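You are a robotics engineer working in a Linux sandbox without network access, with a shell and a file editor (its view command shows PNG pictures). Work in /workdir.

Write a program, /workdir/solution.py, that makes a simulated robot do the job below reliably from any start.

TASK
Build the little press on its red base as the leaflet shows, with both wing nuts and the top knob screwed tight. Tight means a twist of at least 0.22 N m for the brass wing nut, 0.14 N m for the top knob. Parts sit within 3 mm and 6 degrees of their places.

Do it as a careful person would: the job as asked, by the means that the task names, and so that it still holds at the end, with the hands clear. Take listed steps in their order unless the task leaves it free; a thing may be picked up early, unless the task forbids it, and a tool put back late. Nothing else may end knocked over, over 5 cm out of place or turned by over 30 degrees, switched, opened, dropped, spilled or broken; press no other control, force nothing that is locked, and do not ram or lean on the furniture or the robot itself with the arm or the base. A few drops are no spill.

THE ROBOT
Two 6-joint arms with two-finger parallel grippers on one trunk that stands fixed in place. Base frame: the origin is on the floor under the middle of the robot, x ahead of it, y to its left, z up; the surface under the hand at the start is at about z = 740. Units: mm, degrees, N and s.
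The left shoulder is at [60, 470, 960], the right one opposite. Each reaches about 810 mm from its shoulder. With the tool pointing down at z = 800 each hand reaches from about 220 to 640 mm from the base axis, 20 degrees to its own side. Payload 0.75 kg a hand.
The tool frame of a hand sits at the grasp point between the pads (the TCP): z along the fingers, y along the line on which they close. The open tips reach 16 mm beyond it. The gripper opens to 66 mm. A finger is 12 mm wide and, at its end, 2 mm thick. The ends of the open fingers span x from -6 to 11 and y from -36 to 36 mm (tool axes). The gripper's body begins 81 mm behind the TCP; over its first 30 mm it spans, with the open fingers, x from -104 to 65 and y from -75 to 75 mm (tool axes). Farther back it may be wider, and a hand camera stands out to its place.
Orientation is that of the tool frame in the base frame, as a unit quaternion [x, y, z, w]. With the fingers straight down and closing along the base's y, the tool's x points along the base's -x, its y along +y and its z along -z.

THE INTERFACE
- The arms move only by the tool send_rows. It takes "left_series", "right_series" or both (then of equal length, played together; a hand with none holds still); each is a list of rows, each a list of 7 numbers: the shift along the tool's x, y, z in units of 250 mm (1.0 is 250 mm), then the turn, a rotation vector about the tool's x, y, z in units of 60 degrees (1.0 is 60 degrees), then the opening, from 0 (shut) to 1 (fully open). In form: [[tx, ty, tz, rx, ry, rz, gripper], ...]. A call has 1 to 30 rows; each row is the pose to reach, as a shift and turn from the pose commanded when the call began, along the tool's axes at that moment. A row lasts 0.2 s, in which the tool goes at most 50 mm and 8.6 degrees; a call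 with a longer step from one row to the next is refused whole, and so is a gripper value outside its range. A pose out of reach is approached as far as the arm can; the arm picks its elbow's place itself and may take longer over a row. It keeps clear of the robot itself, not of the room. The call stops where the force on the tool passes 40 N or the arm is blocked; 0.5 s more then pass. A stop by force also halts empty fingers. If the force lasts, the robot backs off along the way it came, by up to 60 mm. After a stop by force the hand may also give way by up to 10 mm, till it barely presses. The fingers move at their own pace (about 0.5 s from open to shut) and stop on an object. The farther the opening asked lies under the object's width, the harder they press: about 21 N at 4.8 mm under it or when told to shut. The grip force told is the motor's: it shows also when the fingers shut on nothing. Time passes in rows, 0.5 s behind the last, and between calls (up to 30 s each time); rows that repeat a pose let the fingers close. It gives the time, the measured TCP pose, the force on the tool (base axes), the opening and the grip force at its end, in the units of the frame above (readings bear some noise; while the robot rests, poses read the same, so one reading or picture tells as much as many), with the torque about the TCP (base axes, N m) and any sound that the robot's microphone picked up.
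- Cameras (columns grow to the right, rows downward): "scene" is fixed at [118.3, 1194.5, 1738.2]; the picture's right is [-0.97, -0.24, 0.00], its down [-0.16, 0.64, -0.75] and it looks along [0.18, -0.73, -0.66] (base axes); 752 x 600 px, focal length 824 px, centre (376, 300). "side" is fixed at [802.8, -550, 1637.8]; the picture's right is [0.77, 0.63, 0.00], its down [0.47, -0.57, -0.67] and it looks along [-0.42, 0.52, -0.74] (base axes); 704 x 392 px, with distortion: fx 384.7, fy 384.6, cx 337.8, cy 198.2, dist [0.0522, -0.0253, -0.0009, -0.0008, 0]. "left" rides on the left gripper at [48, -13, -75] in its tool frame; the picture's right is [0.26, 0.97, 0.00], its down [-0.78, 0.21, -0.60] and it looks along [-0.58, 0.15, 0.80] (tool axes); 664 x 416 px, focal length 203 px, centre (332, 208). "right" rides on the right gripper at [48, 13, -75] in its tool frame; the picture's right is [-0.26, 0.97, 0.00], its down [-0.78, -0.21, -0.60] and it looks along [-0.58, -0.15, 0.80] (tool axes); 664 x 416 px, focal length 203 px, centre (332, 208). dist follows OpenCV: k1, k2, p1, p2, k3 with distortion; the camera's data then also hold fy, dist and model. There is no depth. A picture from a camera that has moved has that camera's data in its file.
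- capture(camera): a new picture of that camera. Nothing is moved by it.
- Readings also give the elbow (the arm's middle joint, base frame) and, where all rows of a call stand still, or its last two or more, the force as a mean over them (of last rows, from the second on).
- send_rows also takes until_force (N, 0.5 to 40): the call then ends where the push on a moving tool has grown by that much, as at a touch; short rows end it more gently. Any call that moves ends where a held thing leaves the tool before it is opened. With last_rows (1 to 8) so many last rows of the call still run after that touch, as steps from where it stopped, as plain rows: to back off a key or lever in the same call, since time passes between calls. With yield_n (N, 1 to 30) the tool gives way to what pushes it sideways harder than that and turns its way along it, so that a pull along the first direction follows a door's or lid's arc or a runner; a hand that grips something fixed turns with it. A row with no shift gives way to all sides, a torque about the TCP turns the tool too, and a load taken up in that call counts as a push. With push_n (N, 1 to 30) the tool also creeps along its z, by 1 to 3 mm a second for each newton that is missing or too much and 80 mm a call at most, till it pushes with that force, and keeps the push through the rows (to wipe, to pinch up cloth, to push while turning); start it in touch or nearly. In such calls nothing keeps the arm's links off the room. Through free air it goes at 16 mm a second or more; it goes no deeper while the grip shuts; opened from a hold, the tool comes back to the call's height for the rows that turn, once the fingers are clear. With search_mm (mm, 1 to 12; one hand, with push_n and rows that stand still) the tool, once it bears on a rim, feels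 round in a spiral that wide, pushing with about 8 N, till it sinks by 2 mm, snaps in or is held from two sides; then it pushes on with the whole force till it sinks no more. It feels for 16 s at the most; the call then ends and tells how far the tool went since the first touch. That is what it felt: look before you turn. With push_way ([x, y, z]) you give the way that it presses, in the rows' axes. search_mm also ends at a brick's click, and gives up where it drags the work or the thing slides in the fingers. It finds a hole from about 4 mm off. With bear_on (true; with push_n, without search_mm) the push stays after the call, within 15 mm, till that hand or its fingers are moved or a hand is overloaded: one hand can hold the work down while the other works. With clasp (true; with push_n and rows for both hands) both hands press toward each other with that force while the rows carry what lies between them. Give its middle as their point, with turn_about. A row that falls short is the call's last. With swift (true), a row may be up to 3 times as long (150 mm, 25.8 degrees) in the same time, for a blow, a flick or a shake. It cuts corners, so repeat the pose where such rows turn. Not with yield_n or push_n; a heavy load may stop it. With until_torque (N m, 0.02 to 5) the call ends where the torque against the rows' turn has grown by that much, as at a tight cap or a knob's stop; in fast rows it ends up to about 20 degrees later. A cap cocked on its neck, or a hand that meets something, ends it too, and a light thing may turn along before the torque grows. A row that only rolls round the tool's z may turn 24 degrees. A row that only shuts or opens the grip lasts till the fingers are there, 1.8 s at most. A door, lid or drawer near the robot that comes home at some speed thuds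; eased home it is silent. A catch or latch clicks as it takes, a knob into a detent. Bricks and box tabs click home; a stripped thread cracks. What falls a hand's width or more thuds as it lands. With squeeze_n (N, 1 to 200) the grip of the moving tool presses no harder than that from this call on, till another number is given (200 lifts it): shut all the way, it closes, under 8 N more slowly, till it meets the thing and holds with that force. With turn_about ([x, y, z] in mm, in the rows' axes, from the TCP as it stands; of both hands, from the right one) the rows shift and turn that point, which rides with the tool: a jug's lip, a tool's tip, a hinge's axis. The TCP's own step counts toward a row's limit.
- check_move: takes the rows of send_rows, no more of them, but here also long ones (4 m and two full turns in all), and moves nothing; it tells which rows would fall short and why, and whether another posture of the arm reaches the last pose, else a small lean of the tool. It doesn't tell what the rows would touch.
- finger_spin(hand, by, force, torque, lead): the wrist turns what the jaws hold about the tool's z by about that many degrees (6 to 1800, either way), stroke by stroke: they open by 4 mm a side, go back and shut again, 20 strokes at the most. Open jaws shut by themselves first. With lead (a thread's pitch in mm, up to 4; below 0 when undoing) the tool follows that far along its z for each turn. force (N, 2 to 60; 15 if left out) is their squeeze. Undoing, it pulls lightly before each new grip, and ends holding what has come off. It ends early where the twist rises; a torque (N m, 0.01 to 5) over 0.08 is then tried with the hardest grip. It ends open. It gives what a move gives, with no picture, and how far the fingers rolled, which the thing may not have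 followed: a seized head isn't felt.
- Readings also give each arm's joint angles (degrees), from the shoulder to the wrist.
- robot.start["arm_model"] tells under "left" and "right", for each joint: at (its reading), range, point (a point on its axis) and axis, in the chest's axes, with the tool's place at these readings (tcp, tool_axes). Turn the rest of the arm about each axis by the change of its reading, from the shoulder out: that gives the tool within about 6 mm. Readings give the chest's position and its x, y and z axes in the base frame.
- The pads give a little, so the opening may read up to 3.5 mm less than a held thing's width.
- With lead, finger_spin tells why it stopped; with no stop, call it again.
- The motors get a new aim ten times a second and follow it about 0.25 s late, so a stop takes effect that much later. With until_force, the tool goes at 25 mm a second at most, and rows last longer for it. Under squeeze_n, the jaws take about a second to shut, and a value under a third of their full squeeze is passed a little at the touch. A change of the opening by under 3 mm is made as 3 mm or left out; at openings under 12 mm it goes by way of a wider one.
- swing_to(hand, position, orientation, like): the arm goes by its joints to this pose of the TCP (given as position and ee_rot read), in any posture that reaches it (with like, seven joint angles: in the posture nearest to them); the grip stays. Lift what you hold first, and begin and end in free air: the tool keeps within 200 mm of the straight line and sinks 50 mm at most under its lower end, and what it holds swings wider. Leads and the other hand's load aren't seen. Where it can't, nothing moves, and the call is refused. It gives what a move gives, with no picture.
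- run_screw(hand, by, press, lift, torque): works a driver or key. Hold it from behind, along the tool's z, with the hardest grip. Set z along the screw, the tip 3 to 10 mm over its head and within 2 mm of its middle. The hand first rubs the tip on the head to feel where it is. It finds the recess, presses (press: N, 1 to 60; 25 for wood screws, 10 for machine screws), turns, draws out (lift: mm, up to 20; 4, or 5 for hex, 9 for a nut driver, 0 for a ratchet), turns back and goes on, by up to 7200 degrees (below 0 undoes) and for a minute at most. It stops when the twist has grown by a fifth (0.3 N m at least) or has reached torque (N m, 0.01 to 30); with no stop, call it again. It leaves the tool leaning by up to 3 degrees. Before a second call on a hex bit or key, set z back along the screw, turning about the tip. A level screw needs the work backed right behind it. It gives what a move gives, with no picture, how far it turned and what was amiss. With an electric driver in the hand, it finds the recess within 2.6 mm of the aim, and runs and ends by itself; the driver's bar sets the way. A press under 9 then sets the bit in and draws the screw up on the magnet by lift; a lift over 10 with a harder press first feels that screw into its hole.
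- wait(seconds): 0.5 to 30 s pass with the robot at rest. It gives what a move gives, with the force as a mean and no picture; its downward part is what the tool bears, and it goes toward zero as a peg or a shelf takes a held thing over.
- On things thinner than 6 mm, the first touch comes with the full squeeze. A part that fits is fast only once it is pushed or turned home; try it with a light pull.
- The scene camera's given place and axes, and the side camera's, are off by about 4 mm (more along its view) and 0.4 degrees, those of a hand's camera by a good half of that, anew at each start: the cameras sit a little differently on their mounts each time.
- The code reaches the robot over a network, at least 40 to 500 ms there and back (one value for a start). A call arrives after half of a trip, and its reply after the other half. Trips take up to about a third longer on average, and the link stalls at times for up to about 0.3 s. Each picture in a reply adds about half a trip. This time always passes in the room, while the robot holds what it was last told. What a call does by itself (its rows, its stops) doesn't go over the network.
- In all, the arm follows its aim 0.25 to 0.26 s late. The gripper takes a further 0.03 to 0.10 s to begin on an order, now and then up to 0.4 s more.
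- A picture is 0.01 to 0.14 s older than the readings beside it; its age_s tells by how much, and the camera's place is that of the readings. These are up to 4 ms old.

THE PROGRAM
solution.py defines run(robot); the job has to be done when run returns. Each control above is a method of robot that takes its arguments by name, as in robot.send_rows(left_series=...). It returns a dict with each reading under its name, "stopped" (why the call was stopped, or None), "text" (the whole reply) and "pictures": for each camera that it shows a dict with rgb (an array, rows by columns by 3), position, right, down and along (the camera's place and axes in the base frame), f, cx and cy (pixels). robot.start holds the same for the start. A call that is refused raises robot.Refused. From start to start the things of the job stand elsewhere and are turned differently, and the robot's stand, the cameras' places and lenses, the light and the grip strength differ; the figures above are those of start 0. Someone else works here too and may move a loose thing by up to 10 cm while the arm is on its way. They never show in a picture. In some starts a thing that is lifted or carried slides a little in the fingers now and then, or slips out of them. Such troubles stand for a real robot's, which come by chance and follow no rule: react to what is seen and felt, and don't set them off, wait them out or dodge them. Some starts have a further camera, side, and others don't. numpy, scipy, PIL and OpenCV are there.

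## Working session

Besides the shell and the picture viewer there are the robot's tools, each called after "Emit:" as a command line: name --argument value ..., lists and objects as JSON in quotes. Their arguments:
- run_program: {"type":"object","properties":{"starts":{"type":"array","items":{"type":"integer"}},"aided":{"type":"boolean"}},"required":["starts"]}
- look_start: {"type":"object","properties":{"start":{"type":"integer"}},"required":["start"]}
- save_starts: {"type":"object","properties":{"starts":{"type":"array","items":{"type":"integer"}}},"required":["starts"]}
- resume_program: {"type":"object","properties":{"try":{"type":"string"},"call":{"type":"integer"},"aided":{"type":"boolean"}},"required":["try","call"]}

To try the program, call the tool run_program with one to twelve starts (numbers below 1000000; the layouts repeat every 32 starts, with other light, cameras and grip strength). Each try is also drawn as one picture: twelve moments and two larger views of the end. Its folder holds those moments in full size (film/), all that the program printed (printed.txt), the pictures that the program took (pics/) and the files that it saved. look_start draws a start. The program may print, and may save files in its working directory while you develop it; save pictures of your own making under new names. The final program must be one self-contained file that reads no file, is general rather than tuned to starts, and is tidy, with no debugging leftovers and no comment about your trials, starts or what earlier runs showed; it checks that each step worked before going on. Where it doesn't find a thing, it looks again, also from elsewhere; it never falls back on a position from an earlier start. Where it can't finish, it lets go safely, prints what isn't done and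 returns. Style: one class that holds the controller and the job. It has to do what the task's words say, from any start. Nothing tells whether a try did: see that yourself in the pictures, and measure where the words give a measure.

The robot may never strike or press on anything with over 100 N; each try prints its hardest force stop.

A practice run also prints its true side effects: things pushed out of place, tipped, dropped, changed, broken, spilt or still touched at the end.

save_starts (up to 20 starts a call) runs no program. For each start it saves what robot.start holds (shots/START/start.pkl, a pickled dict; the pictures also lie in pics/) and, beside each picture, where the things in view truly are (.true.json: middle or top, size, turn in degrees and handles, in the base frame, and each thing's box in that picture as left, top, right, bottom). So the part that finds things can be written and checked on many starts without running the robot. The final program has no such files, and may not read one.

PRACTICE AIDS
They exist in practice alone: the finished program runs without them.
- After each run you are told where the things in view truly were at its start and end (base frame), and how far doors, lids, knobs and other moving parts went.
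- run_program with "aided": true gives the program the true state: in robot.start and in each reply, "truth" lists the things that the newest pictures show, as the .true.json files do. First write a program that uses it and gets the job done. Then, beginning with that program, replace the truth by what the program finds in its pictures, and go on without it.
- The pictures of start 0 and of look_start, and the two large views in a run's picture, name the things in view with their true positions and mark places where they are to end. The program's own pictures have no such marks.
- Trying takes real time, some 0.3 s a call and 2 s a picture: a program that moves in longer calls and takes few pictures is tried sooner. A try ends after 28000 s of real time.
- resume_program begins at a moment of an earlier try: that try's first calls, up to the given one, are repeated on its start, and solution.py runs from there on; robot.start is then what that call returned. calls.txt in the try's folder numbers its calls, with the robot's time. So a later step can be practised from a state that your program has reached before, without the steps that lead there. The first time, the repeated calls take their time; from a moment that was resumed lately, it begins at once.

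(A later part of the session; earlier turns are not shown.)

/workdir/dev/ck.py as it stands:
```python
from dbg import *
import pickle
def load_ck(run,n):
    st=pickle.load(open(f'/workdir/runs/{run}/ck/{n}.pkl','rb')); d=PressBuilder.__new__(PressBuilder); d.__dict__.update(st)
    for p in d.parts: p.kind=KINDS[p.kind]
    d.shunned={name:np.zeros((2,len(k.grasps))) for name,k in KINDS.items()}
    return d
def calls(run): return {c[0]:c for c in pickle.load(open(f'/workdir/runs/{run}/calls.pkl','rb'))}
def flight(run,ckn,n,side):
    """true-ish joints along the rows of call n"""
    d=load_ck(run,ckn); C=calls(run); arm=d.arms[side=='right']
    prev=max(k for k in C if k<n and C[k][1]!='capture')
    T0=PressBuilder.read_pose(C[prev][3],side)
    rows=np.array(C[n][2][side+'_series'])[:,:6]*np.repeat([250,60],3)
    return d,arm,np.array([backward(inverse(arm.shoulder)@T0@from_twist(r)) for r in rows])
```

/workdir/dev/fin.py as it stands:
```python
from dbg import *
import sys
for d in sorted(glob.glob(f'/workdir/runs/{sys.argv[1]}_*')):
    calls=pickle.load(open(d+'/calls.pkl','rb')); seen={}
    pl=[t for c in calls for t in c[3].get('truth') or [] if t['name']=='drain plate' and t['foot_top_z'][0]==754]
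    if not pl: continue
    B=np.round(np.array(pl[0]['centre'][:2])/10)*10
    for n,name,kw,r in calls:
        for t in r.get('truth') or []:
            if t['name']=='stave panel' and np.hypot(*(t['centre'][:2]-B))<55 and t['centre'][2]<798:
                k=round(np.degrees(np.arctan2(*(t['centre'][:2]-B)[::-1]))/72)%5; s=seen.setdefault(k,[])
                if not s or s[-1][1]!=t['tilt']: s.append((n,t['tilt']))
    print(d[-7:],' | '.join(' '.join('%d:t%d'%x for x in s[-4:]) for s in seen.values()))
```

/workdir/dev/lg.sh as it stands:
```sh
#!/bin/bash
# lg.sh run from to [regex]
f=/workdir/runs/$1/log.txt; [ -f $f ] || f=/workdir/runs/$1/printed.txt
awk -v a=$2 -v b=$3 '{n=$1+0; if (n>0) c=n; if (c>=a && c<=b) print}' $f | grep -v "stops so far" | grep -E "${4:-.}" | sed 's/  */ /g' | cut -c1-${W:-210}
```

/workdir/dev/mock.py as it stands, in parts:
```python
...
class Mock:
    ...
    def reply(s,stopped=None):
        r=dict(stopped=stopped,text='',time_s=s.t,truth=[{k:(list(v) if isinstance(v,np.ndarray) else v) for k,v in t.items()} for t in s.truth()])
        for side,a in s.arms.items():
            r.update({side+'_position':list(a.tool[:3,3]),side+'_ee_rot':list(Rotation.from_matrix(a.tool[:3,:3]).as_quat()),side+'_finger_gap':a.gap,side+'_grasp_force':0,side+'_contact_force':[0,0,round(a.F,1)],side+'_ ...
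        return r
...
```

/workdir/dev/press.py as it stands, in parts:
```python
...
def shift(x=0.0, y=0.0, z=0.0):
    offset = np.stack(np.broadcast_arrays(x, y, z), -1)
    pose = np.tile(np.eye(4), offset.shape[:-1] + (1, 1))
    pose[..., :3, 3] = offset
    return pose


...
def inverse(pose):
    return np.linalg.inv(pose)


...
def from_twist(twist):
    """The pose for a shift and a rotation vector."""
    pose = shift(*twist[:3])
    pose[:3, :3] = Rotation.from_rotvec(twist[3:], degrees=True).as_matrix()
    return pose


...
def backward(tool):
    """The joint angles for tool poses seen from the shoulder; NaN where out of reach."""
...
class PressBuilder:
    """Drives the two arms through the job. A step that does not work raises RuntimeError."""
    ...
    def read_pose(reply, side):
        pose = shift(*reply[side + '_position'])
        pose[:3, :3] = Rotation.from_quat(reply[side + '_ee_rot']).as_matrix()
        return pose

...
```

Emit:
run_program --starts '[78,80,76,67,71,66,82,81,77,83]' --aided true

```text
start 78: the program ran to its end; ended at 1830 s after 1096 calls; force stops 11, the hardest at 40 N; side effects: none; picture: runs/030_start78/film.png
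truly, at the start (base frame, mm): drain plate middle [688.0, 270.0, 753.0], turned -48.0 degrees; stave panel middle [473.0, 270.0, 780.0], turned -78.0 degrees; stave panel middle [370.0, 359.0, 780.0], turned -11.0 degrees; stave panel middle [468.0, 203.0, 780.0], turned -75.0 degrees; stave panel middle [425.0, 475.0, 780.0], turned -160.0 degrees; stave panel middle [636.0, 129.0, 780.0], turned -29.0 degrees; press hoop middle [390.0, -281.0, 748.0], turned 163.0 degrees; press beam middle [628.0, -57.0, 797.0], turned -158.0 degrees; hand wheel middle [581.0, -320.0, 746.0], turned 65.0 degrees; brass wing nut middle [443.0, 122.0, 749.0], turned -90.0 degrees; brass wing nut middle [380.0, 7.0, 749.0], turned -88.0 degrees; top knob middle [401.0, -79.0, 751.0], turned 55.0 degrees
truly, at the end (base frame, mm): drain plate middle [511.0, 0.0, 767.0], turned -17.0 degrees; stave panel middle [472.0, 27.0, 794.0], turned 144.0 degrees; stave panel middle [525.0, 46.0, 794.0], turned 72.0 degrees; stave panel middle [526.0, -46.0, 794.0], turned -72.0 degrees; stave panel middle [558.0, -1.0, 794.0], turned 0.0 degrees; stave panel middle [471.0, -29.0, 794.0], turned -143.0 degrees; press hoop middle [510.0, 0.0, 820.0], turned -119.0 degrees; press beam middle [510.0, -1.0, 871.0], turned 90.0 degrees; hand wheel middle [510.0, -1.0, 916.0], turned -177.0 degrees; brass wing nut middle [510.0, 88.0, 897.0], turned 41.0 degrees; brass wing nut middle [510.0, -88.0, 897.0], turned -50.0 degrees; top knob middle [510.0, -1.0, 934.0], turned 103.0 degrees
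beam: the arm was stopped on its way
The press is built.

start 80: the program ran to its end; ended at 1605 s after 1012 calls; force stops 0; side effects: none; picture: runs/030_start80/film.png
truly, at the start (base frame, mm): drain plate middle [629.0, 181.0, 753.0], turned -86.0 degrees; stave panel middle [479.0, 501.0, 780.0], turned -98.0 degrees; stave panel middle [366.0, 400.0, 780.0], turned -34.0 degrees; stave panel middle [346.0, 161.0, 780.0], turned -103.0 degrees; stave panel middle [652.0, 496.0, 780.0], turned 121.0 degrees; stave panel middle [701.0, 322.0, 780.0], turned 29.0 degrees; press hoop middle [436.0, -187.0, 748.0], turned 87.0 degrees; press beam middle [774.0, -270.0, 797.0], turned -7.0 degrees; hand wheel middle [584.0, -208.0, 746.0], turned 63.0 degrees; brass wing nut middle [396.0, -460.0, 749.0], turned 3.0 degrees; brass wing nut middle [620.0, -32.0, 749.0], turned -75.0 degrees; top knob middle [530.0, -342.0, 751.0], turned 32.0 degrees
truly, at the end (base frame, mm): drain plate middle [510.0, 49.0, 767.0], turned -41.0 degrees; stave panel middle [558.0, 51.0, 794.0], turned 0.0 degrees; stave panel middle [526.0, 4.0, 794.0], turned -72.0 degrees; stave panel middle [471.0, 21.0, 794.0], turned -143.0 degrees; stave panel middle [472.0, 78.0, 794.0], turned 144.0 degrees; stave panel middle [525.0, 96.0, 794.0], turned 72.0 degrees; press hoop middle [510.0, 50.0, 820.0], turned 169.0 degrees; press beam middle [510.0, 49.0, 871.0], turned -90.0 degrees; hand wheel middle [510.0, 49.0, 916.0], turned 2.0 degrees; brass wing nut middle [510.0, 138.0, 897.0], turned -114.0 degrees; brass wing nut middle [510.0, -38.0, 897.0], turned -48.0 degrees; top knob middle [510.0, 49.0, 933.0], turned 26.0 degrees
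stave: there is no free way
stave: there is no free way
knob: the fingers are caught
The press is built.

start 76: the program ran to its end; ended at 1366 s after 909 calls; force stops 0; side effects: none; picture: runs/030_start76/film.png
truly, at the start (base frame, mm): drain plate middle [467.0, 395.0, 753.0], turned -115.0 degrees; stave panel middle [322.0, 551.0, 780.0], turned -107.0 degrees; stave panel middle [363.0, 371.0, 780.0], turned 86.0 degrees; stave panel middle [328.0, 162.0, 780.0], turned 50.0 degrees; stave panel middle [532.0, 43.0, 780.0], turned 99.0 degrees; stave panel middle [530.0, 250.0, 780.0], turned -130.0 degrees; press hoop middle [387.0, -198.0, 748.0], turned -84.0 degrees; press beam middle [646.0, -242.0, 797.0], turned -144.0 degrees; hand wheel middle [376.0, -415.0, 746.0], turned 113.0 degrees; brass wing nut middle [387.0, -312.0, 749.0], turned -38.0 degrees; brass wing nut middle [616.0, 37.0, 749.0], turned 27.0 degrees; top knob middle [364.0, -8.0, 751.0], turned -47.0 degrees
truly, at the end (base frame, mm): drain plate middle [460.0, 100.0, 767.0], turned -160.0 degrees; stave panel middle [422.0, 72.0, 794.0], turned -144.0 degrees; stave panel middle [508.0, 100.0, 794.0], turned 0.0 degrees; stave panel middle [388.0, 156.0, 765.0], turned -43.0 degrees; stave panel middle [475.0, 145.0, 794.0], turned 71.0 degrees; stave panel middle [476.0, 54.0, 794.0], turned -71.0 degrees; press hoop middle [461.0, 99.0, 820.0], turned 16.0 degrees; press beam middle [459.0, 100.0, 871.0], turned -90.0 degrees; hand wheel middle [460.0, 100.0, 916.0], turned 91.0 degrees; brass wing nut middle [460.0, 188.0, 897.0], turned -131.0 degrees; brass wing nut middle [460.0, 12.0, 897.0], turned 48.0 degrees; top knob middle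 [459.0, 100.0, 933.0], turned -30.0 degrees
stave: it has swung too far in the fingers
The press is built.

start 67: the program ran to its end; ended at 1404 s after 701 calls; force stops 0; side effects: none; picture: runs/030_start67/film.png
truly, at the start (base frame, mm): drain plate middle [686.0, 212.0, 753.0], turned 134.0 degrees; stave panel middle [606.0, -13.0, 780.0], turned -174.0 degrees; stave panel middle [313.0, 292.0, 780.0], turned 167.0 degrees; stave panel middle [430.0, 310.0, 780.0], turned -67.0 degrees; stave panel middle [531.0, 69.0, 780.0], turned -46.0 degrees; stave panel middle [550.0, 170.0, 780.0], turned 46.0 degrees; press hoop middle [352.0, -294.0, 748.0], turned -71.0 degrees; press beam middle [619.0, -276.0, 797.0], turned -92.0 degrees; hand wheel middle [497.0, -363.0, 746.0], turned -176.0 degrees; brass wing nut middle [549.0, -21.0, 749.0], turned -97.0 degrees; brass wing nut middle [320.0, -122.0, 749.0], turned -47.0 degrees; top knob middle [510.0, -473.0, 751.0], turned -22.0 degrees
truly, at the end (base frame, mm): drain plate middle [460.0, -51.0, 767.0], turned 147.0 degrees; stave panel middle [508.0, -49.0, 794.0], turned 1.0 degrees; stave panel middle [475.0, -95.0, 794.0], turned -72.0 degrees; stave panel middle [422.0, -79.0, 794.0], turned -144.0 degrees; stave panel middle [421.0, -22.0, 794.0], turned 144.0 degrees; stave panel middle [476.0, -4.0, 794.0], turned 72.0 degrees; press hoop middle [460.0, -50.0, 820.0], turned -47.0 degrees; press beam middle [460.0, -50.0, 871.0], turned -90.0 degrees; hand wheel middle [497.0, -363.0, 746.0], turned -176.0 degrees; brass wing nut middle [549.0, -21.0, 749.0], turned -97.0 degrees; brass wing nut middle [460.0, 38.0, 897.0], turned -137.0 degrees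; top knob middle [510.0, -473.0, 751.0], turned -22.0 degrees
stave: out of reach
nut: no grasp can be found for it
nut: no grasp can be found for it
nut: no grasp can be found for it
nut: no grasp can be found for it
nut: no grasp can be found for it
Not done: nut, wheel, knob

start 71: the program ran to its end; ended at 1598 s after 1011 calls; force stops 0; side effects: none; picture: runs/030_start71/film.png
truly, at the start (base frame, mm): drain plate middle [619.0, 96.0, 753.0], turned -164.0 degrees; stave panel middle [324.0, 5.0, 780.0], turned 124.0 degrees; stave panel middle [591.0, 209.0, 780.0], turned 92.0 degrees; stave panel middle [465.0, 353.0, 780.0], turned 172.0 degrees; stave panel middle [473.0, 134.0, 780.0], turned 38.0 degrees; stave panel middle [406.0, 233.0, 780.0], turned 108.0 degrees; press hoop middle [341.0, -213.0, 748.0], turned 93.0 degrees; press beam middle [599.0, -331.0, 797.0], turned 14.0 degrees; hand wheel middle [632.0, -37.0, 746.0], turned 129.0 degrees; brass wing nut middle [315.0, 104.0, 749.0], turned 152.0 degrees; brass wing nut middle [586.0, -180.0, 749.0], turned 140.0 degrees; top knob middle [654.0, -200.0, 751.0], turned 72.0 degrees
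truly, at the end (base frame, mm): drain plate middle [461.0, 0.0, 768.0], turned -167.0 degrees; stave panel middle [422.0, 28.0, 794.0], turned 144.0 degrees; stave panel middle [508.0, -1.0, 794.0], turned 0.0 degrees; stave panel middle [478.0, -56.0, 794.0], turned -72.0 degrees; stave panel middle [421.0, -29.0, 794.0], turned -143.0 degrees; stave panel middle [480.0, 57.0, 795.0], turned 64.0 degrees; press hoop middle [459.0, -1.0, 820.0], turned 155.0 degrees; press beam middle [459.0, -1.0, 871.0], turned 90.0 degrees; hand wheel middle [459.0, -1.0, 916.0], turned 174.0 degrees; brass wing nut middle [460.0, 88.0, 897.0], turned -140.0 degrees; brass wing nut middle [460.0, -88.0, 897.0], turned -50.0 degrees; top knob middle [459.0, -1.0, 933.0], turned 125.0 degrees
beam: it slipped out of the fingers
nut: it slipped out of the fingers
The press is built.

start 66: the program ran to its end; ended at 850 s after 473 calls; force stops 0; side effects: none; picture: runs/030_start66/film.png
truly, at the start (base frame, mm): drain plate middle [536.0, 360.0, 753.0], turned -14.0 degrees; stave panel middle [598.0, 115.0, 780.0], turned -53.0 degrees; stave panel middle [514.0, 226.0, 780.0], turned -134.0 degrees; stave panel middle [434.0, 336.0, 780.0], turned 130.0 degrees; stave panel middle [584.0, -65.0, 780.0], turned 66.0 degrees; stave panel middle [306.0, 382.0, 780.0], turned 40.0 degrees; press hoop middle [364.0, -329.0, 748.0], turned -100.0 degrees; press beam middle [706.0, -339.0, 797.0], turned 37.0 degrees; hand wheel middle [530.0, -299.0, 746.0], turned -98.0 degrees; brass wing nut middle [328.0, 107.0, 749.0], turned 127.0 degrees; brass wing nut middle [479.0, -216.0, 749.0], turned 11.0 degrees; top knob middle [480.0, -405.0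, 751.0], turned -171.0 degrees
truly, at the end (base frame, mm): drain plate middle [461.0, 0.0, 767.0], turned -31.0 degrees; stave panel middle [421.0, 28.0, 794.0], turned 144.0 degrees; stave panel middle [475.0, -46.0, 794.0], turned -71.0 degrees; stave panel middle [508.0, 0.0, 794.0], turned 0.0 degrees; stave panel middle [422.0, -29.0, 794.0], turned -144.0 degrees; stave panel middle [475.0, 46.0, 794.0], turned 71.0 degrees; press hoop middle [460.0, 0.0, 820.0], turned -21.0 degrees; press beam middle [726.0, -433.0, 763.0], turned 13.0 degrees; hand wheel middle [530.0, -299.0, 746.0], turned -98.0 degrees; brass wing nut middle [328.0, 107.0, 749.0], turned 127.0 degrees; brass wing nut middle [479.0, -216.0, 749.0], turned 11.0 degrees; top knob middle [480.0, -405.0, 751.0], turned -171.0 degrees
beam: it slipped out of the fingers
beam: no grasp can be found for it
beam: no grasp can be found for it
beam: no grasp can be found for it
beam: no grasp can be found for it
beam: no grasp can be found for it
Not done: beam, nut, wheel, knob

start 82: the program ran to its end; ended at 1515 s after 902 calls; force stops 0; side effects: none; picture: runs/030_start82/film.png
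truly, at the start (base frame, mm): drain plate middle [593.0, 386.0, 753.0], turned 52.0 degrees; stave panel middle [603.0, 71.0, 780.0], turned -23.0 degrees; stave panel middle [506.0, 347.0, 780.0], turned -8.0 degrees; stave panel middle [324.0, 310.0, 780.0], turned -106.0 degrees; stave panel middle [622.0, 151.0, 780.0], turned -166.0 degrees; stave panel middle [433.0, 232.0, 780.0], turned -68.0 degrees; press hoop middle [501.0, -350.0, 748.0], turned -111.0 degrees; press beam middle [538.0, -517.0, 797.0], turned -10.0 degrees; hand wheel middle [590.0, -169.0, 746.0], turned 14.0 degrees; brass wing nut middle [347.0, 52.0, 749.0], turned -141.0 degrees; brass wing nut middle [353.0, -65.0, 749.0], turned -6.0 degrees; top knob middle [694.0, -276.0, 751.0], turned 106.0 degrees
truly, at the end (base frame, mm): drain plate middle [461.0, -1.0, 767.0], turned 143.0 degrees; stave panel middle [422.0, 28.0, 794.0], turned 144.0 degrees; stave panel middle [508.0, 0.0, 794.0], turned 0.0 degrees; stave panel middle [475.0, 45.0, 794.0], turned 72.0 degrees; stave panel middle [421.0, -28.0, 794.0], turned -144.0 degrees; stave panel middle [476.0, -46.0, 794.0], turned -71.0 degrees; press hoop middle [461.0, -1.0, 820.0], turned -27.0 degrees; press beam middle [461.0, 1.0, 871.0], turned -90.0 degrees; hand wheel middle [461.0, 1.0, 916.0], turned 5.0 degrees; brass wing nut middle [460.0, 88.0, 897.0], turned -135.0 degrees; brass wing nut middle [460.0, -88.0, 897.0], turned -51.0 degrees; top knob middle [461.0, 1.0, 933.0], turned 151.0 degrees
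The press is built.

start 81: the program ran to its end; ended at 1292 s after 864 calls; force stops 0; side effects: none; picture: runs/030_start81/film.png
truly, at the start (base frame, mm): drain plate middle [577.0, 83.0, 753.0], turned -45.0 degrees; stave panel middle [480.0, 155.0, 780.0], turned 163.0 degrees; stave panel middle [290.0, 179.0, 780.0], turned 16.0 degrees; stave panel middle [363.0, 244.0, 780.0], turned -85.0 degrees; stave panel middle [525.0, 515.0, 780.0], turned 25.0 degrees; stave panel middle [432.0, 245.0, 780.0], turned -19.0 degrees; press hoop middle [309.0, -258.0, 748.0], turned -124.0 degrees; press beam middle [677.0, -305.0, 797.0], turned -172.0 degrees; hand wheel middle [470.0, -176.0, 746.0], turned 103.0 degrees; brass wing nut middle [283.0, -32.0, 749.0], turned 139.0 degrees; brass wing nut middle [480.0, -51.0, 749.0], turned -128.0 degrees; top knob middle [349.0, -377.0, 751.0], turned -129.0 degrees
truly, at the end (base frame, mm): stave panel middle [371.0, 22.0, 794.0], turned -144.0 degrees; stave panel middle [426.0, 5.0, 794.0], turned -72.0 degrees; stave panel middle [458.0, 49.0, 794.0], turned 1.0 degrees; stave panel middle [426.0, 96.0, 794.0], turned 72.0 degrees; stave panel middle [371.0, 79.0, 794.0], turned 144.0 degrees; press hoop middle [411.0, 50.0, 820.0], turned -40.0 degrees; press beam middle [411.0, 51.0, 871.0], turned -90.0 degrees; hand wheel middle [411.0, 51.0, 916.0], turned 90.0 degrees; brass wing nut middle [410.0, 138.0, 897.0], turned -129.0 degrees; brass wing nut middle [410.0, -38.0, 897.0], turned 132.0 degrees; top knob middle [411.0, 51.0, 933.0], turned -123.0 degrees
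nut: it slipped out of the fingers
The press is built.

start 77: the program ran to its end; ended at 1458 s after 991 calls; force stops 0; side effects: none; picture: runs/030_start77/film.png
truly, at the start (base frame, mm): drain plate middle [405.0, 205.0, 753.0], turned 93.0 degrees; stave panel middle [547.0, 253.0, 780.0], turned -125.0 degrees; stave panel middle [305.0, 273.0, 780.0], turned 53.0 degrees; stave panel middle [364.0, 95.0, 780.0], turned -149.0 degrees; stave panel middle [409.0, 386.0, 780.0], turned 112.0 degrees; stave panel middle [546.0, 115.0, 780.0], turned 18.0 degrees; press hoop middle [295.0, -382.0, 748.0], turned 7.0 degrees; press beam middle [513.0, -361.0, 797.0], turned -138.0 degrees; hand wheel middle [322.0, -174.0, 746.0], turned -103.0 degrees; brass wing nut middle [477.0, 96.0, 749.0], turned 105.0 degrees; brass wing nut middle [529.0, 27.0, 749.0], turned -7.0 degrees; top knob middle [559.0, -65.0, 751.0], turned -45.0 degrees; leaflet middle [718.0, 98.0, 873.0], turned -84.0 degrees
truly, at the end (base frame, mm): stave panel middle [425.0, -46.0, 794.0], turned -72.0 degrees; stave panel middle [425.0, 46.0, 794.0], turned 72.0 degrees; stave panel middle [373.0, 28.0, 794.0], turned 144.0 degrees; stave panel middle [458.0, 0.0, 794.0], turned 0.0 degrees; stave panel middle [371.0, -28.0, 794.0], turned -144.0 degrees; press hoop middle [411.0, 0.0, 820.0], turned 24.0 degrees; press beam middle [410.0, 1.0, 871.0], turned -90.0 degrees; hand wheel middle [410.0, 0.0, 916.0], turned -91.0 degrees; brass wing nut middle [410.0, 88.0, 897.0], turned 40.0 degrees; brass wing nut middle [410.0, -88.0, 897.0], turned 120.0 degrees; top knob middle [410.0, 1.0, 933.0], turned 3.0 degrees
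stave: it slipped out of the fingers
stave: it slipped out of the fingers
The press is built.

start 83: the program ran to its end; ended at 1295 s after 800 calls; force stops 0; side effects: none; picture: runs/030_start83/film.png
truly, at the start (base frame, mm): drain plate middle [542.0, 407.0, 753.0], turned 81.0 degrees; stave panel middle [407.0, 229.0, 780.0], turned -151.0 degrees; stave panel middle [294.0, 142.0, 780.0], turned 123.0 degrees; stave panel middle [428.0, 453.0, 780.0], turned 9.0 degrees; stave panel middle [309.0, 390.0, 780.0], turned -81.0 degrees; stave panel middle [295.0, 286.0, 780.0], turned -91.0 degrees; press hoop middle [344.0, -260.0, 748.0], turned -106.0 degrees; press beam middle [567.0, 73.0, 797.0], turned 99.0 degrees; hand wheel middle [556.0, -447.0, 746.0], turned 60.0 degrees; brass wing nut middle [277.0, 29.0, 749.0], turned 13.0 degrees; brass wing nut middle [457.0, 134.0, 749.0], turned -133.0 degrees; top knob middle [253.0, -111.0, 751.0], turned 141.0 degrees
truly, at the end (base frame, mm): drain plate middle [411.0, 50.0, 767.0], turned 35.0 degrees; stave panel middle [425.0, 95.0, 794.0], turned 72.0 degrees; stave panel middle [372.0, 79.0, 794.0], turned 144.0 degrees; stave panel middle [425.0, 5.0, 794.0], turned -71.0 degrees; stave panel middle [372.0, 21.0, 794.0], turned -144.0 degrees; stave panel middle [458.0, 49.0, 794.0], turned 0.0 degrees; press hoop middle [411.0, 50.0, 820.0], turned -24.0 degrees; press beam middle [411.0, 49.0, 871.0], turned 90.0 degrees; hand wheel middle [411.0, 49.0, 916.0], turned 91.0 degrees; brass wing nut middle [410.0, -38.0, 897.0], turned -45.0 degrees; brass wing nut middle [410.0, 138.0, 897.0], turned 49.0 degrees; top knob middle [411.0, 49.0, 933.0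], turned -113.0 degrees
The press is built.
```

```bash
cd /workdir/dev; python fin.py 030; W=200 ./lg.sh 030_start76 0 600 'ADVANCE|pick_up|seat|!!|in hand|withdraw|put_aside|new|lies' | head -90
```

```text
start66 107:t1 108:t0 333:t1 335:t0 | 164:t0 167:t1 169:t0 | 196:t1 198:t0 334:t1 335:t0 | 244:t0 | 300:t0 301:t1 302:t0
start67 125:t1 126:t0 | 156:t0 159:t1 161:t0 | 212:t0 366:t1 369:t0 | 245:t1 250:t0 | 336:t1 342:t0
start71 380:t1 381:t0 382:t1 384:t0 | 320:t1 322:t0 337:t4 338:t6 | 260:t1 267:t0 381:t1 382:t0 | 347:t2 352:t0
start76 155:t0 365:t1 367:t0 | 185:t1 187:t0 365:t1 367:t0 | 223:t0 | 267:t0 365:t2 367:t1 368:t0 | 337:t1 341:t0 367:t1 368:t0
start77 132:t1 135:t0 | 166:t0 168:t1 170:t0 | 203:t1 204:t0 417:t1 418:t0 | 259:t0 417:t1 418:t0 419:t2 | 385:t0
start78 125:t1 126:t0 322:t1 324:t0 | 149:t0 322:t1 323:t2 324:t0 | 178:t1 184:t0 322:t1 324:t0 | 229:t1 233:t0 324:t3 325:t1 | 292:t0
start80 237:t1 238:t0 381:t1 382:t0 | 262:t0 264:t2 266:t0 | 295:t1 296:t0 381:t1 382:t0 | 318:t0 382:t3 383:t2 442:t1 | 349:t0
start81 102:t1 104:t0 | 133:t1 134:t0 | 164:t1 169:t0 | 194:t0 197:t1 199:t0 | 225:t0 228:t1 230:t0
start82 105:t1 107:t0 290:t1 291:t0 | 135:t1 138:t2 140:t0 | 165:t0 290:t1 291:t0 | 193:t1 195:t2 200:t0 | 254:t0 257:t1 259:t0
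start83 101:t0 | 129:t0 133:t1 135:t0 | 160:t1 163:t0 | 190:t0 193:t1 195:t0 259:t1 | 219:t0 222:t1 224:t0
49 131s new wheel [377.2 -417.2 739.9 y22 t0] true [ 376 -415 746] y113 t0 z[740 752]
49 131s new hoop [388.7 -202.3 740.5 y1 t0] true [ 387 -198 748] y-84 t0 z[740 756]
49 131s new beam [647.7 -243.4 739.9 y36 t0] true [ 646 -242 797] y-144 t0 z[740 855]
49 131s new stave [529.1 246.0 739.9 y-130 t0] true [530 250 780] y-130 t0 z[740 820]
49 131s new stave [331.4 160.3 739.9 y50 t0] true [328 162 780] y50 t0 z[740 820]
49 131s new stave [364.7 370.1 739.9 y87 t1] true [363 371 780] y86 t0 z[740 820]
49 131s new stave [321.7 547.8 740.0 y-107 t0] true [322 551 780] y-107 t0 z[740 820]
49 131s new stave [533.1 42.2 740.0 y100 t0] true [532 43 780] y99 t0 z[740 820]
49 131s new nut [612.0 45.3 748.7 y27 t92] true [616 37 749] y27 t90 z[740 758]
49 131s new nut [393.6 -305.7 753.2 y-38 t118] true [ 387 -312 749] y-38 t90 z[740 758]
49 131s new knob [365.5 -11.9 739.9 y-0 t0] true [364 -8 751] y-47 t0 z[740 762]
49 131s new plate [468.4 393.5 739.6 y0 t0] true [467 395 753] y-115 t0 z[740 767]
49 131s ADVANCE plate
49 131s > pick_up stave left cost 11.7 seat None lean 20 19 w8 [533.1 42.2 740.0 y100 t0] -> [620.9 368.7 740.0 y90 t0] cpu 1
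51 168s lies [532.9 40.1 739.9 y99 t1] contrast 1.04
59 178s in hand [ 0. -0.1 1.6 0.2 -0.2 -0.2]
59 178s < pick_up True
62 186s in hand [ 0. -0. 2.1 -0.1 0. -0.3]
70 192s lies [620.7 369.0 739.6 y90 t0] contrast 1.89
70 192s ADVANCE plate
70 192s > pick_up nut left cost 37.8 seat None lean 33 35 w34 [612.0 45.3 748.7 y27 t92] -> [451.6 290.7 748.8 y-72 t90] cpu 1
73 201s lies [612.3 44.7 748.3 y27 t92] contrast 0.00
88 213s in hand [ 1.2 -0.1 -2.7 -9.4 -3.2 2.3]
88 213s < pick_up True
91 225s in hand [ 0.7 -0.1 -2.1 -9.1 -2.9 2.8]
99 232s lies [455.4 287.8 747.2 y-73 t89] contrast 0.00
99 232s ADVANCE plate
99 232s > pick_up plate left cost 0.0 seat 0 lean 0 0 w15 [468.4 393.5 739.6 y0 t0] -> [460.9 97.2 754.0 y-45 t0] cpu 1
101 237s lies [468.2 392.3 740.2 y-1 t1] contrast 0.00
109 243s in hand [-0.3 -0. -0.5 -0.3 0.5 0.4]
109 243s < pick_up True
112 251s in hand [-0.1 -0.1 -1. -0.2 0.6 0.2]
114 253s in hand [-0.1 -0. -1.1 -0.2 0.5 1. ]
127 263s seat plate True q0.49 w956 [ 0.4 -0.7 2.4 0. -0.4 -1. ] true [460 100 767] y-160 t0 z[754 781]
127 263s ADVANCE stave
127 263s > pick_up stave left cost 3.1 seat 1 lean 29 30 w8 [620.7 369.0 739.6 y90 t0] -> [476.4 145.0 754.0 y72 t0] cpu 0
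129 269s lies [622.3 369.8 738.9 y91 t1] contrast 1.08
138 276s in hand [ 1.7 0. 0.6 -0.4 -1.1 0. ]
138 276s < pick_up True
140 283s in hand [ 1.6 0. 0.4 -0.4 -0.7 -0. ]
142 284s in hand [ 1.4 -0. 0.5 -0.4 -0.6 -0.1]
162 300s seat stave True q0.58 w139 [-0.6 0.5 -0.8 -0. -0.3 -1.3] true [475 145 794] y71 t0 z[754 834]
162 300s ADVANCE stave
162 300s > pick_up stave left cost 3.1 seat 4 lean 29 30 w8 [529.1 246.0 739.9 y-130 t0] -> [476.4 49.5 754.0 y-72 t0] cpu 0
164 305s lies [529.1 246.2 739.3 y-130 t0] contrast 0.63
172 312s in hand [ 0.1 0. 0.2 0.5 -0.9 -0.2]
172 312s < pick_up True
174 319s in hand [ 0.4 0.1 -0.3 0.3 -0.4 -0.1]
176 321s in hand [ 0.5 0.1 -0.4 0.2 -0.4 -0.2]
189 331s seat stave True q0.51 w138 [-0.2 -1.3 -1.2 0.1 -0.1 -0.7] true [476 54 794] y-71 t0 z[754 834]
189 331s ADVANCE stave
189 331s > pick_up stave left cost 1.1 seat 2 lean 9 10 w8 [331.4 160.3 739.9 y50 t0] -> [420.3 126.8 754.0 y144 t0] cpu 0
191 335s lies [329.9 159.8 739.9 y49 t0] contrast 0.23
199 357s < pick_up False
199 357s ADVANCE stave
199 357s > pick_up stave left cost 1.1 seat 2 lean 10 10 w8 [330.3 159.5 740.7 y50 t1] -> [420.3 126.8 754.0 y144 t0] cpu 0
201 362s lies [329.4 159.5 740.6 y51 t1] contrast 0.91
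211 371s in hand [ 0.2 0. 1.4 0.1 -0.1 -0. ]
211 371s < pick_up True
213 376s in hand [ 0.5 -0.1 1.5 0.2 0.2 -0.2]
215 378s in hand [ 0.7 -0.1 1.7 0.1 0.2 -0.2]
229 389s seat stave True q0.46 w97 [-0.8 0.1 -0.2 0.2 0. -0.4] true [422 129 794] y144 t0 z[754 834]
229 389s ADVANCE stave
229 389s > pick_up stave left cost 0.8 seat 0 lean 10 10 w8 [364.7 370.1 739.9 y87 t1] -> [511.1 97.2 754.0 y0 t0] cpu 0
231 393s lies [364.5 371.0 739.7 y86 t0] contrast 0.29
238 412s < pick_up False
238 412s ADVANCE stave
238 412s > pick_up stave left cost 0.8 seat 0 lean 10 10 w8 [365.7 370.7 739.8 y85 t1] -> [511.1 97.2 754.0 y0 t0] cpu 0
240 417s lies [365.4 370.2 739.5 y85 t0] contrast 1.05
249 425s in hand [-1.6 0. -0.4 0.1 0.5 0.2]
249 425s < pick_up True
252 434s in hand [-1.4 0. -0.6 0.4 0.3 0.2]
254 435s in hand [-1.3 -0. -0.8 0.3 0.3 0.3]
269 448s seat stave True q0.49 w84 [-0.8 0.6 0. -0.1 0. -0.4] true [508 100 794] y1 t0 z[754 834]
269 448s ADVANCE stave
269 448s > pick_up stave left cost 0.7 seat 3 lean 9 10 w8 [321.7 547.8 740.0 y-107 t0] -> [420.3 67.7 754.0 y-144 t0] cpu 0
271 453s lies [321.8 547.7 740.2 y-107 t0] contrast 1.05
279 460s in hand [-0.2 0. 0.3 -0.4 0.1 0.1]
279 460s < pick_up True
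282 469s in hand [ 2.4 -0.3 6.5 0.6 37.4 0.3]
282 469s !! fit_in it has swung too far in the fingers
282 469s > withdraw 
283 471s > put_aside 
285 477s in hand [ 1.1 0.3 11.3 -0.5 41. -0.5]
316 527s new stave [595.3 152.3 740.0 y-140 t0] true [597 155 780] y-139 t0 z[740 820]
316 527s ADVANCE stave
316 527s > pick_up stave left cost 1.8 seat 3 lean 9 10 w8 [595.3 152.3 740.0 y-140 t0] -> [420.3 67.7 754.0 y-144 t0] cpu 0
318 550s lies [595.5 152.4 739.8 y-140 t0] contrast 0.40
326 557s in hand [-0.4 -0. 1.9 0.8 -0.4 -0.1]
326 557s < pick_up True
```

View /workdir/runs/030_start76/film.png

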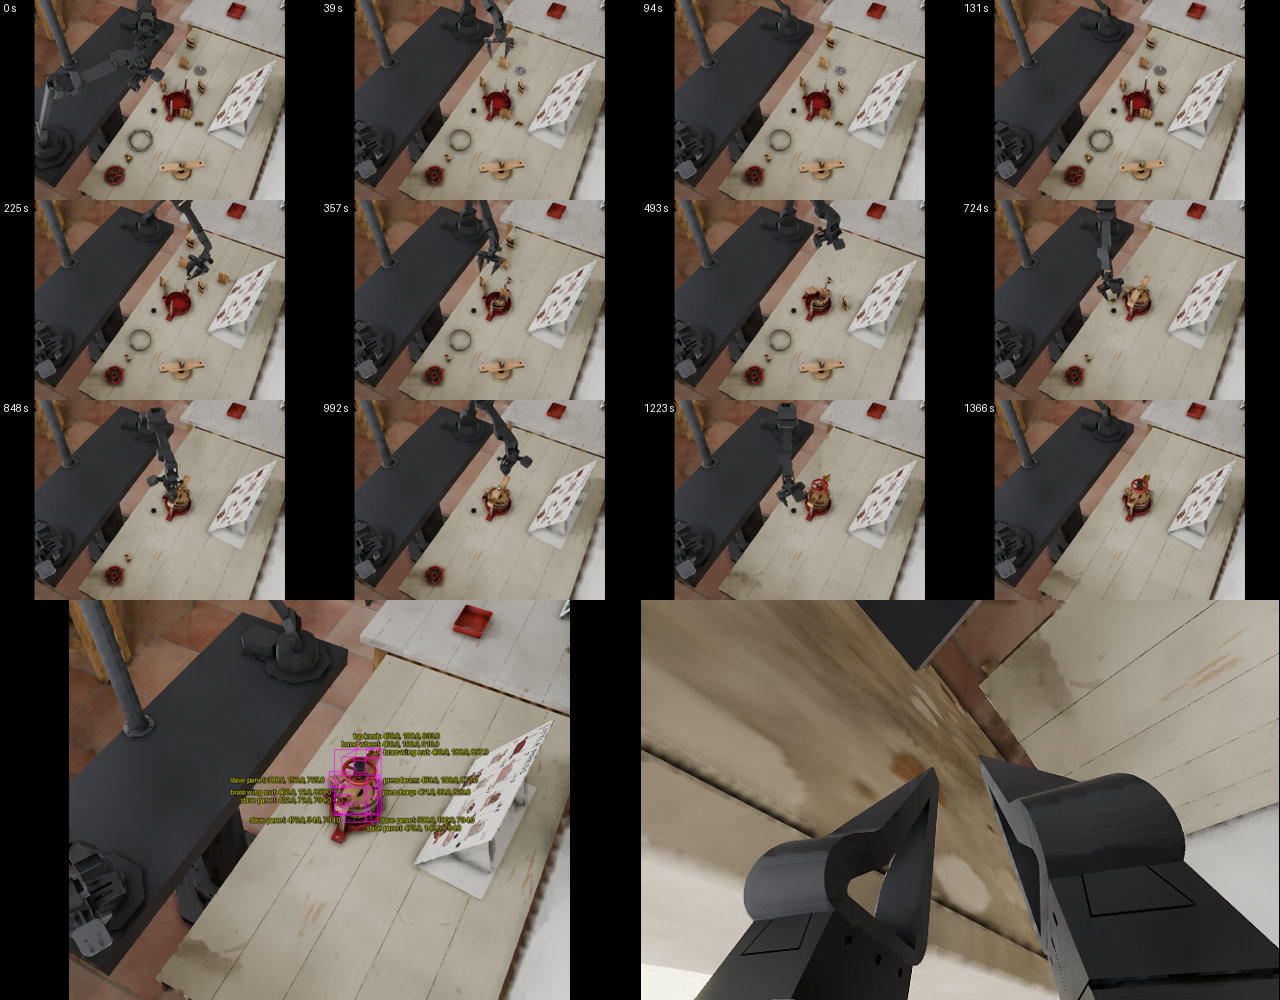

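```bash
cd /workdir/dev; cat > t74.py <<'E'
from ck import *
import sys
run=sys.argv[1]; C=calls(run); name=sys.argv[2]; last=None
a,b=(int(sys.argv[3]),int(sys.argv[4])) if len(sys.argv)>4 else (0,9999)
for n in sorted(C):
    t=C[n][3].get('truth')
    if not t or not a<=n<=b: continue
    cur=[(*np.round(x['centre']).astype(int),int(x['tilt'])) for x in t if name in x['name']]
    if last is not None:
        new=[c for c in cur if all(np.abs(np.subtract(c,l)).max()>2.5 for l in last)]
        if new: print(n,C[n][1],[tuple(map(int,c)) for c in new])
        last=[l for l in last if len(cur)<5 and False]+cur if new or len(cur)>=len(last) else last
    else: last=cur
E
python t74.py 030_start76 stave 225 1000 | head -60; W=220 ./lg.sh 030_start76 326 420 'ADVANCE|pick_up|seat|!!|lower|wiggle|STOP'
```

```text
248 send_rows [(364, 371, 797, 1)]
250 send_rows [(511, 100, 857, 1)]
251 send_rows [(509, 101, 828, 1)]
253 send_rows [(509, 102, 814, 0)]
255 send_rows [(508, 102, 809, 0)]
260 send_rows [(508, 101, 799, 0)]
278 send_rows [(320, 550, 797, 0)]
280 send_rows [(408, 90, 929, 0)]
281 send_rows [(409, 88, 832, 38), (405, 143, 791, 38)]
283 send_rows [(411, 89, 855, 38), (388, 156, 765, 120)]
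284 send_rows [(600, 157, 812, 1)]
286 send_rows [(598, 160, 795, 3)]
287 send_rows [(597, 158, 791, 3)]
288 send_rows [(596, 158, 787, 3)]
290 send_rows [(597, 158, 783, 4)]
293 send_rows [(597, 155, 780, 0)]
325 send_rows [(596, 156, 798, 0)]
327 send_rows [(420, 72, 824, 1)]
329 send_rows [(421, 72, 812, 1)]
331 send_rows [(422, 72, 808, 1)]
334 send_rows [(422, 72, 801, 1)]
337 send_rows [(421, 71, 795, 1)]
326 557s < pick_up True
339 572s lower (0.5 -0.5 12.1|4) (0.8 -0.3 9.9|4) (0.1 0.2 6.7|4) (0.2 0.3 6.0|4) (-0.3 0.0 4.4|6) (-0.9 0.0 0.2|5) (-1.1 -0.5 -0.2|7) (0.1 -0.6 -0.2|14) [-0.1 0.1 -0. ]
343 575s seat stave True q0.48 w98 [ 0.5 -0.7 0. 0.1 -0.3 0.7] true [422 72 794] y-143 t0 z[754 834]
343 575s ADVANCE hoop
343 575s > pick_up hoop right cost 2.7 seat 0 lean 31 31 w3 [388.7 -202.3 740.5 y1 t0] -> [460.9 97.2 831.0 y100 t0] cpu 0
354 591s < pick_up True
365 607s lower (-0.9 -0.8 7.8|1) (-0.7 -0.4 7.4|3) (0.1 -0.1 5.6|3) (-0.4 0.8 1.5|2) (-0.8 0.6 -1.3|2) [-0.1 0.3 -0.4]
369 610s seat hoop True q0.72 w129 [-1.3 0.4 -0.7 -0.3 -0.3 -1.6] true [461 99 820] y16 t0 z[812 828]
369 610s ADVANCE beam
369 610s > pick_up beam right cost 10.1 seat None lean 31 31 w32 [647.7 -243.4 739.9 y36 t0] -> [350.9 -92.8 740.0 y120 t0] cpu 1
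379 624s < pick_up True
388 636s lower (0.2 1.5 3.6|0) (0.3 1.6 2.0|1) (-0.1 0.8 -0.8|1) (1.1 1.1 -1.1|1) (1.8 1.3 -1.1|5) (1.9 1.3 -1.1|8) [0.2 0.1 0.4]
392 639s ADVANCE beam
392 639s > pick_up beam left cost 2.4 seat 0 lean 31 31 w32 [351.4 -93.0 739.3 y120 t1] -> [460.9 97.2 814.0 y90 t0] cpu 0
402 657s < pick_up True
```

```bash
cd /workdir/dev; python t74.py 030_start71 stave 290 1100 | tail -28;  python t74.py 030_start71 hoop 340 1100 | head -20; W=260 ./lg.sh 030_start71 296 400 'ADVANCE|pick_up|seat|!!|lower|wiggle|STOP|in hand|settle'
```

```text
302 send_rows [(568, 268, 797, 0)]
304 send_rows [(393, 8, 997, 1)]
305 send_rows [(418, -27, 821, 3)]
307 send_rows [(422, -31, 814, 1)]
309 send_rows [(422, -30, 810, 1)]
310 send_rows [(422, -28, 805, 2)]
320 send_rows [(424, -33, 817, 4)]
322 send_rows [(424, -30, 815, 4)]
324 send_rows [(424, -29, 811, 4)]
326 send_rows [(421, -28, 807, 4)]
328 send_rows [(423, -30, 806, 4)]
337 send_rows [(477, -47, 795, 4), (424, -31, 816, 6)]
338 capture [(425, -31, 819, 6)]
339 send_rows [(478, -56, 794, 19), (421, -28, 810, 2)]
341 send_rows [(421, -28, 804, 2)]
346 send_rows [(422, -29, 799, 2)]
347 send_rows [(421, -29, 795, 2)]
365 send_rows [(340, -213, 763, 1)]
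367 send_rows [(459, 3, 918, 4)]
368 send_rows [(458, 2, 855, 4)]
370 send_rows [(459, 0, 856, 1)]
373 send_rows [(459, 0, 852, 1)]
378 send_rows [(457, 0, 841, 1)]
384 send_rows [(459, -1, 820, 0)]
300 514s settle S(0.3 0.5 7.1) (-0.0 1.5 2.1|3) (-0.1 0.9 0.5|3) [-0.1 -0.1 -0.1] elbow 57
303 516s in hand [-0.1 -0. -0.5 0.7 -0.5 -0.1]
303 516s < pick_up True
306 526s in hand [ 0.6 -0. -0.5 0.8 0.1 -0.1]
308 528s in hand [ 1. -0. -1.1 0.7 1.5 -0.1]
309 530s settle (-0.4 0.0 2.3|4) [-1.2 -0.3 0.1] elbow 49
314 534s lower (-0.8 2.2 10.9|2) (0.6 -0.6 9.3|3) (0.8 -0.6 7.9|6) (0.8 -0.6 7.8|4) (0.5 -0.7 6.7|8) [-0.9 -0.1 0.1]
315 538s wiggle sank 1.4
317 540s lower (1.0 -0.7 5.4|6) (1.0 -0.7 5.4|8) [-0.8 0.1 0.1]
318 544s wiggle sank 1.5
319 545s lower (-0.2 -1.2 3.5|13) [-0.8 0. -0.4]
321 546s in hand [ 0. -0. -1.5 0.9 1. -0.1]
323 548s in hand [ 0.1 -0. -1.6 1.1 0.5 -0.1]
328 554s settle (0.7 0.4 1.4|3) (0.6 0.6 0.7|4) (-1.8 1.7 -2.3|-0) (-3.0 0.7 -2.9|1) (0.2 -0.8 -2.6|1) [ 0.9 -0.2 0.2] elbow 52
332 557s lower (0.5 -1.2 10.6|1) (1.1 -0.4 8.4|2) (1.4 -0.4 6.6|3) (1.9 -2.2 6.1|8) [ 1.2 0.3 -0.2]
333 561s wiggle sank 1.3
334 562s lower (-0.2 -2.5 4.6|7) [ 1. -0.1 -0.2]
335 566s wiggle sank 1.3
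336 567s lower (0.1 -0.3 3.1|7) [ 0.7 -0.1 -0.3]
338 568s in hand [ 0.7 0. -1.8 1.1 -6.4 -0.2]
340 573s in hand [ 0.7 0.1 -1.8 1.1 -6. -0.2]
343 576s settle (-1.4 1.9 -4.0|2) (-0.8 0.2 -3.2|-1) (-0.2 0.5 -2.8|1) [-0.6 -0.1 -0. ] elbow 34
350 582s lower (0.2 -0.8 9.5|2) (0.9 -1.6 9.6|3) (0.1 0.1 5.1|3) (-0.6 0.2 1.3|3) (-0.5 -0.3 1.3|3) (-0.2 -0.4 0.8|3) (-0.6 -0.9 -0.1|10) [-0.2 0.2 0.1]
354 586s seat stave True q0.57 w86 [-0.8 -0.1 0.1 -0.1 0. 0.8] true [421 -29 794] y-143 t0 z[754 834]
354 586s ADVANCE hoop
354 586s > pick_up hoop right cost 0.1 seat 0 lean 0 0 w3 [341.5 -205.1 740.0 y2 t0] -> [460.8 7.9 831.0 y60 t0] cpu 0
363 603s settle S(1.1 0.3 7.7) (-0.1 -1.5 1.5|5) (-0.6 -2.3 -0.1|4) (-0.3 -0.4 -1.1|4) [-0.3 -0.3 0.4] elbow 114
366 605s in hand [-0.4 -0. -1.1 0.3 -0. -0. ]
366 605s < pick_up True
369 615s in hand [-1.8 0.2 7.1 -3.5 0.2 -0.4]
371 618s in hand [-2. 0.2 7.7 -3.3 0.6 -0.3]
372 620s settle (0.6 -0.1 3.9|2) [0.2 0.3 0. ] elbow 53
382 629s lower (0.2 -0.1 11.7|3) (0.7 0.4 11.5|4) (0.4 -0.2 9.7|4) (0.6 0.6 7.7|3) (0.5 0.3 5.6|3) (-1.2 0.1 1.1|3) (-0.8 0.3 -0.1|4) (-0.4 0.4 -2.0|3) (0.5 -1.0 -4.5|3) (0.4 0.3 -6.1|3) [ 0.1 0.5 -0.1]
386 632s seat hoop True q0.69 w124 [-1. 0.7 -0. 0.1 -0.2 0.6] true [459 -1 820] y155 t0 z[812 828]
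386 632s ADVANCE beam
386 632s > pick_up beam right cost 3.3 seat 0 lean 31 31 w32 [600.6 -322.0 739.4 y14 t0] -> [460.8 7.9 814.0 y90 t0] cpu 0
395 646s settle S(-0.4 0.1 7.3) (0.5 0.2 3.4|5) (1.4 0.4 2.6|5) (2.2 0.5 2.6|4) (0.5 -0.2 0.9|3) [-0. -0.2 0.1] elbow 95
398 649s in hand [ 0.9 0. 0.7 -0.1 -0.6 0.3]
398 649s < pick_up True
399 654s STOPPED stopped in row 15 (right hand): the held thing left the tool; the commanded pose is now the measured one
399 654s !! fit_in it slipped out of the fingers
```

```bash
cd /workdir/dev; cat ck.py; cat > t75.py <<'E'
from ck import *
import sys
run=sys.argv[1]; C=calls(run); side=sys.argv[4]
sh=shift(60,470*(1 if side=='left' else -1),960)
for n in range(int(sys.argv[2]),int(sys.argv[3])):
    _,name,kw,r=C[n]
    if name=='capture' or side+'_series' not in kw: continue
    rows=np.array(kw[side+'_series'])[:,:6]*np.repeat([250,60],3)
    T=PressBuilder.read_pose(r,side); start=T@inverse(from_twist(rows[-1]))
    print(n,' '.join('%d,%d,%d'%tuple((start@from_twist(x))[:3,3]) for x in rows),backward(inverse(sh)@T).round(),r[side+'_contact_force'])
E
python t75.py 030_start76 280 284 left
```

```text
from dbg import *
import pickle
def load_ck(run,n):
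    st=pickle.load(open(f'/workdir/runs/{run}/ck/{n}.pkl','rb')); d=PressBuilder.__new__(PressBuilder); d.__dict__.update(st)
    for p in d.parts: p.kind=KINDS[p.kind]
    d.shunned={name:np.zeros((2,len(k.grasps))) for name,k in KINDS.items()}
    return d
def calls(run): return {c[0]:c for c in pickle.load(open(f'/workdir/runs/{run}/calls.pkl','rb'))}
def flight(run,ckn,n,side):
    """true-ish joints along the rows of call n"""
    d=load_ck(run,ckn); C=calls(run); arm=d.arms[side=='right']
    prev=max(k for k in C if k<n and C[k][1]!='capture')
    T0=PressBuilder.read_pose(C[prev][3],side)
    rows=np.array(C[n][2][side+'_series'])[:,:6]*np.repeat([250,60],3)
    return d,arm,np.array([backward(inverse(arm.shoulder)@T0@from_twist(r)) for r in rows])
280 320,550,853 321,551,866 320,551,886 319,551,900 318,551,906 325,547,910 339,538,916 359,521,925 377,503,935 393,483,943 408,462,952 420,439,960 430,415,968 439,390,975 445,365,983 449,339,990 450,312,997 450,286,1003 447,260,1009 443,233,1015 437,208,1021 428,182,1027 418,158,1032 406,134,1038 397,118,1041 393,111,1043 395,108,1035 399,103,1019 405,95,994 410,89,969 [-48.  27.  69.   2.  75.   6.] [1.9, -0.5, 4.2]
281 414,81,944 418,76,918 420,73,892 421,71,875 421,70,867 421,70,867 [-49.  37.  73.   2.  62.   6.] [1.6, -2.7, 4.2]
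283 421,73,867 423,71,889 [-48.  35.  71.   2.  66.   6.] [0.4, -1.1, -6.8]
```

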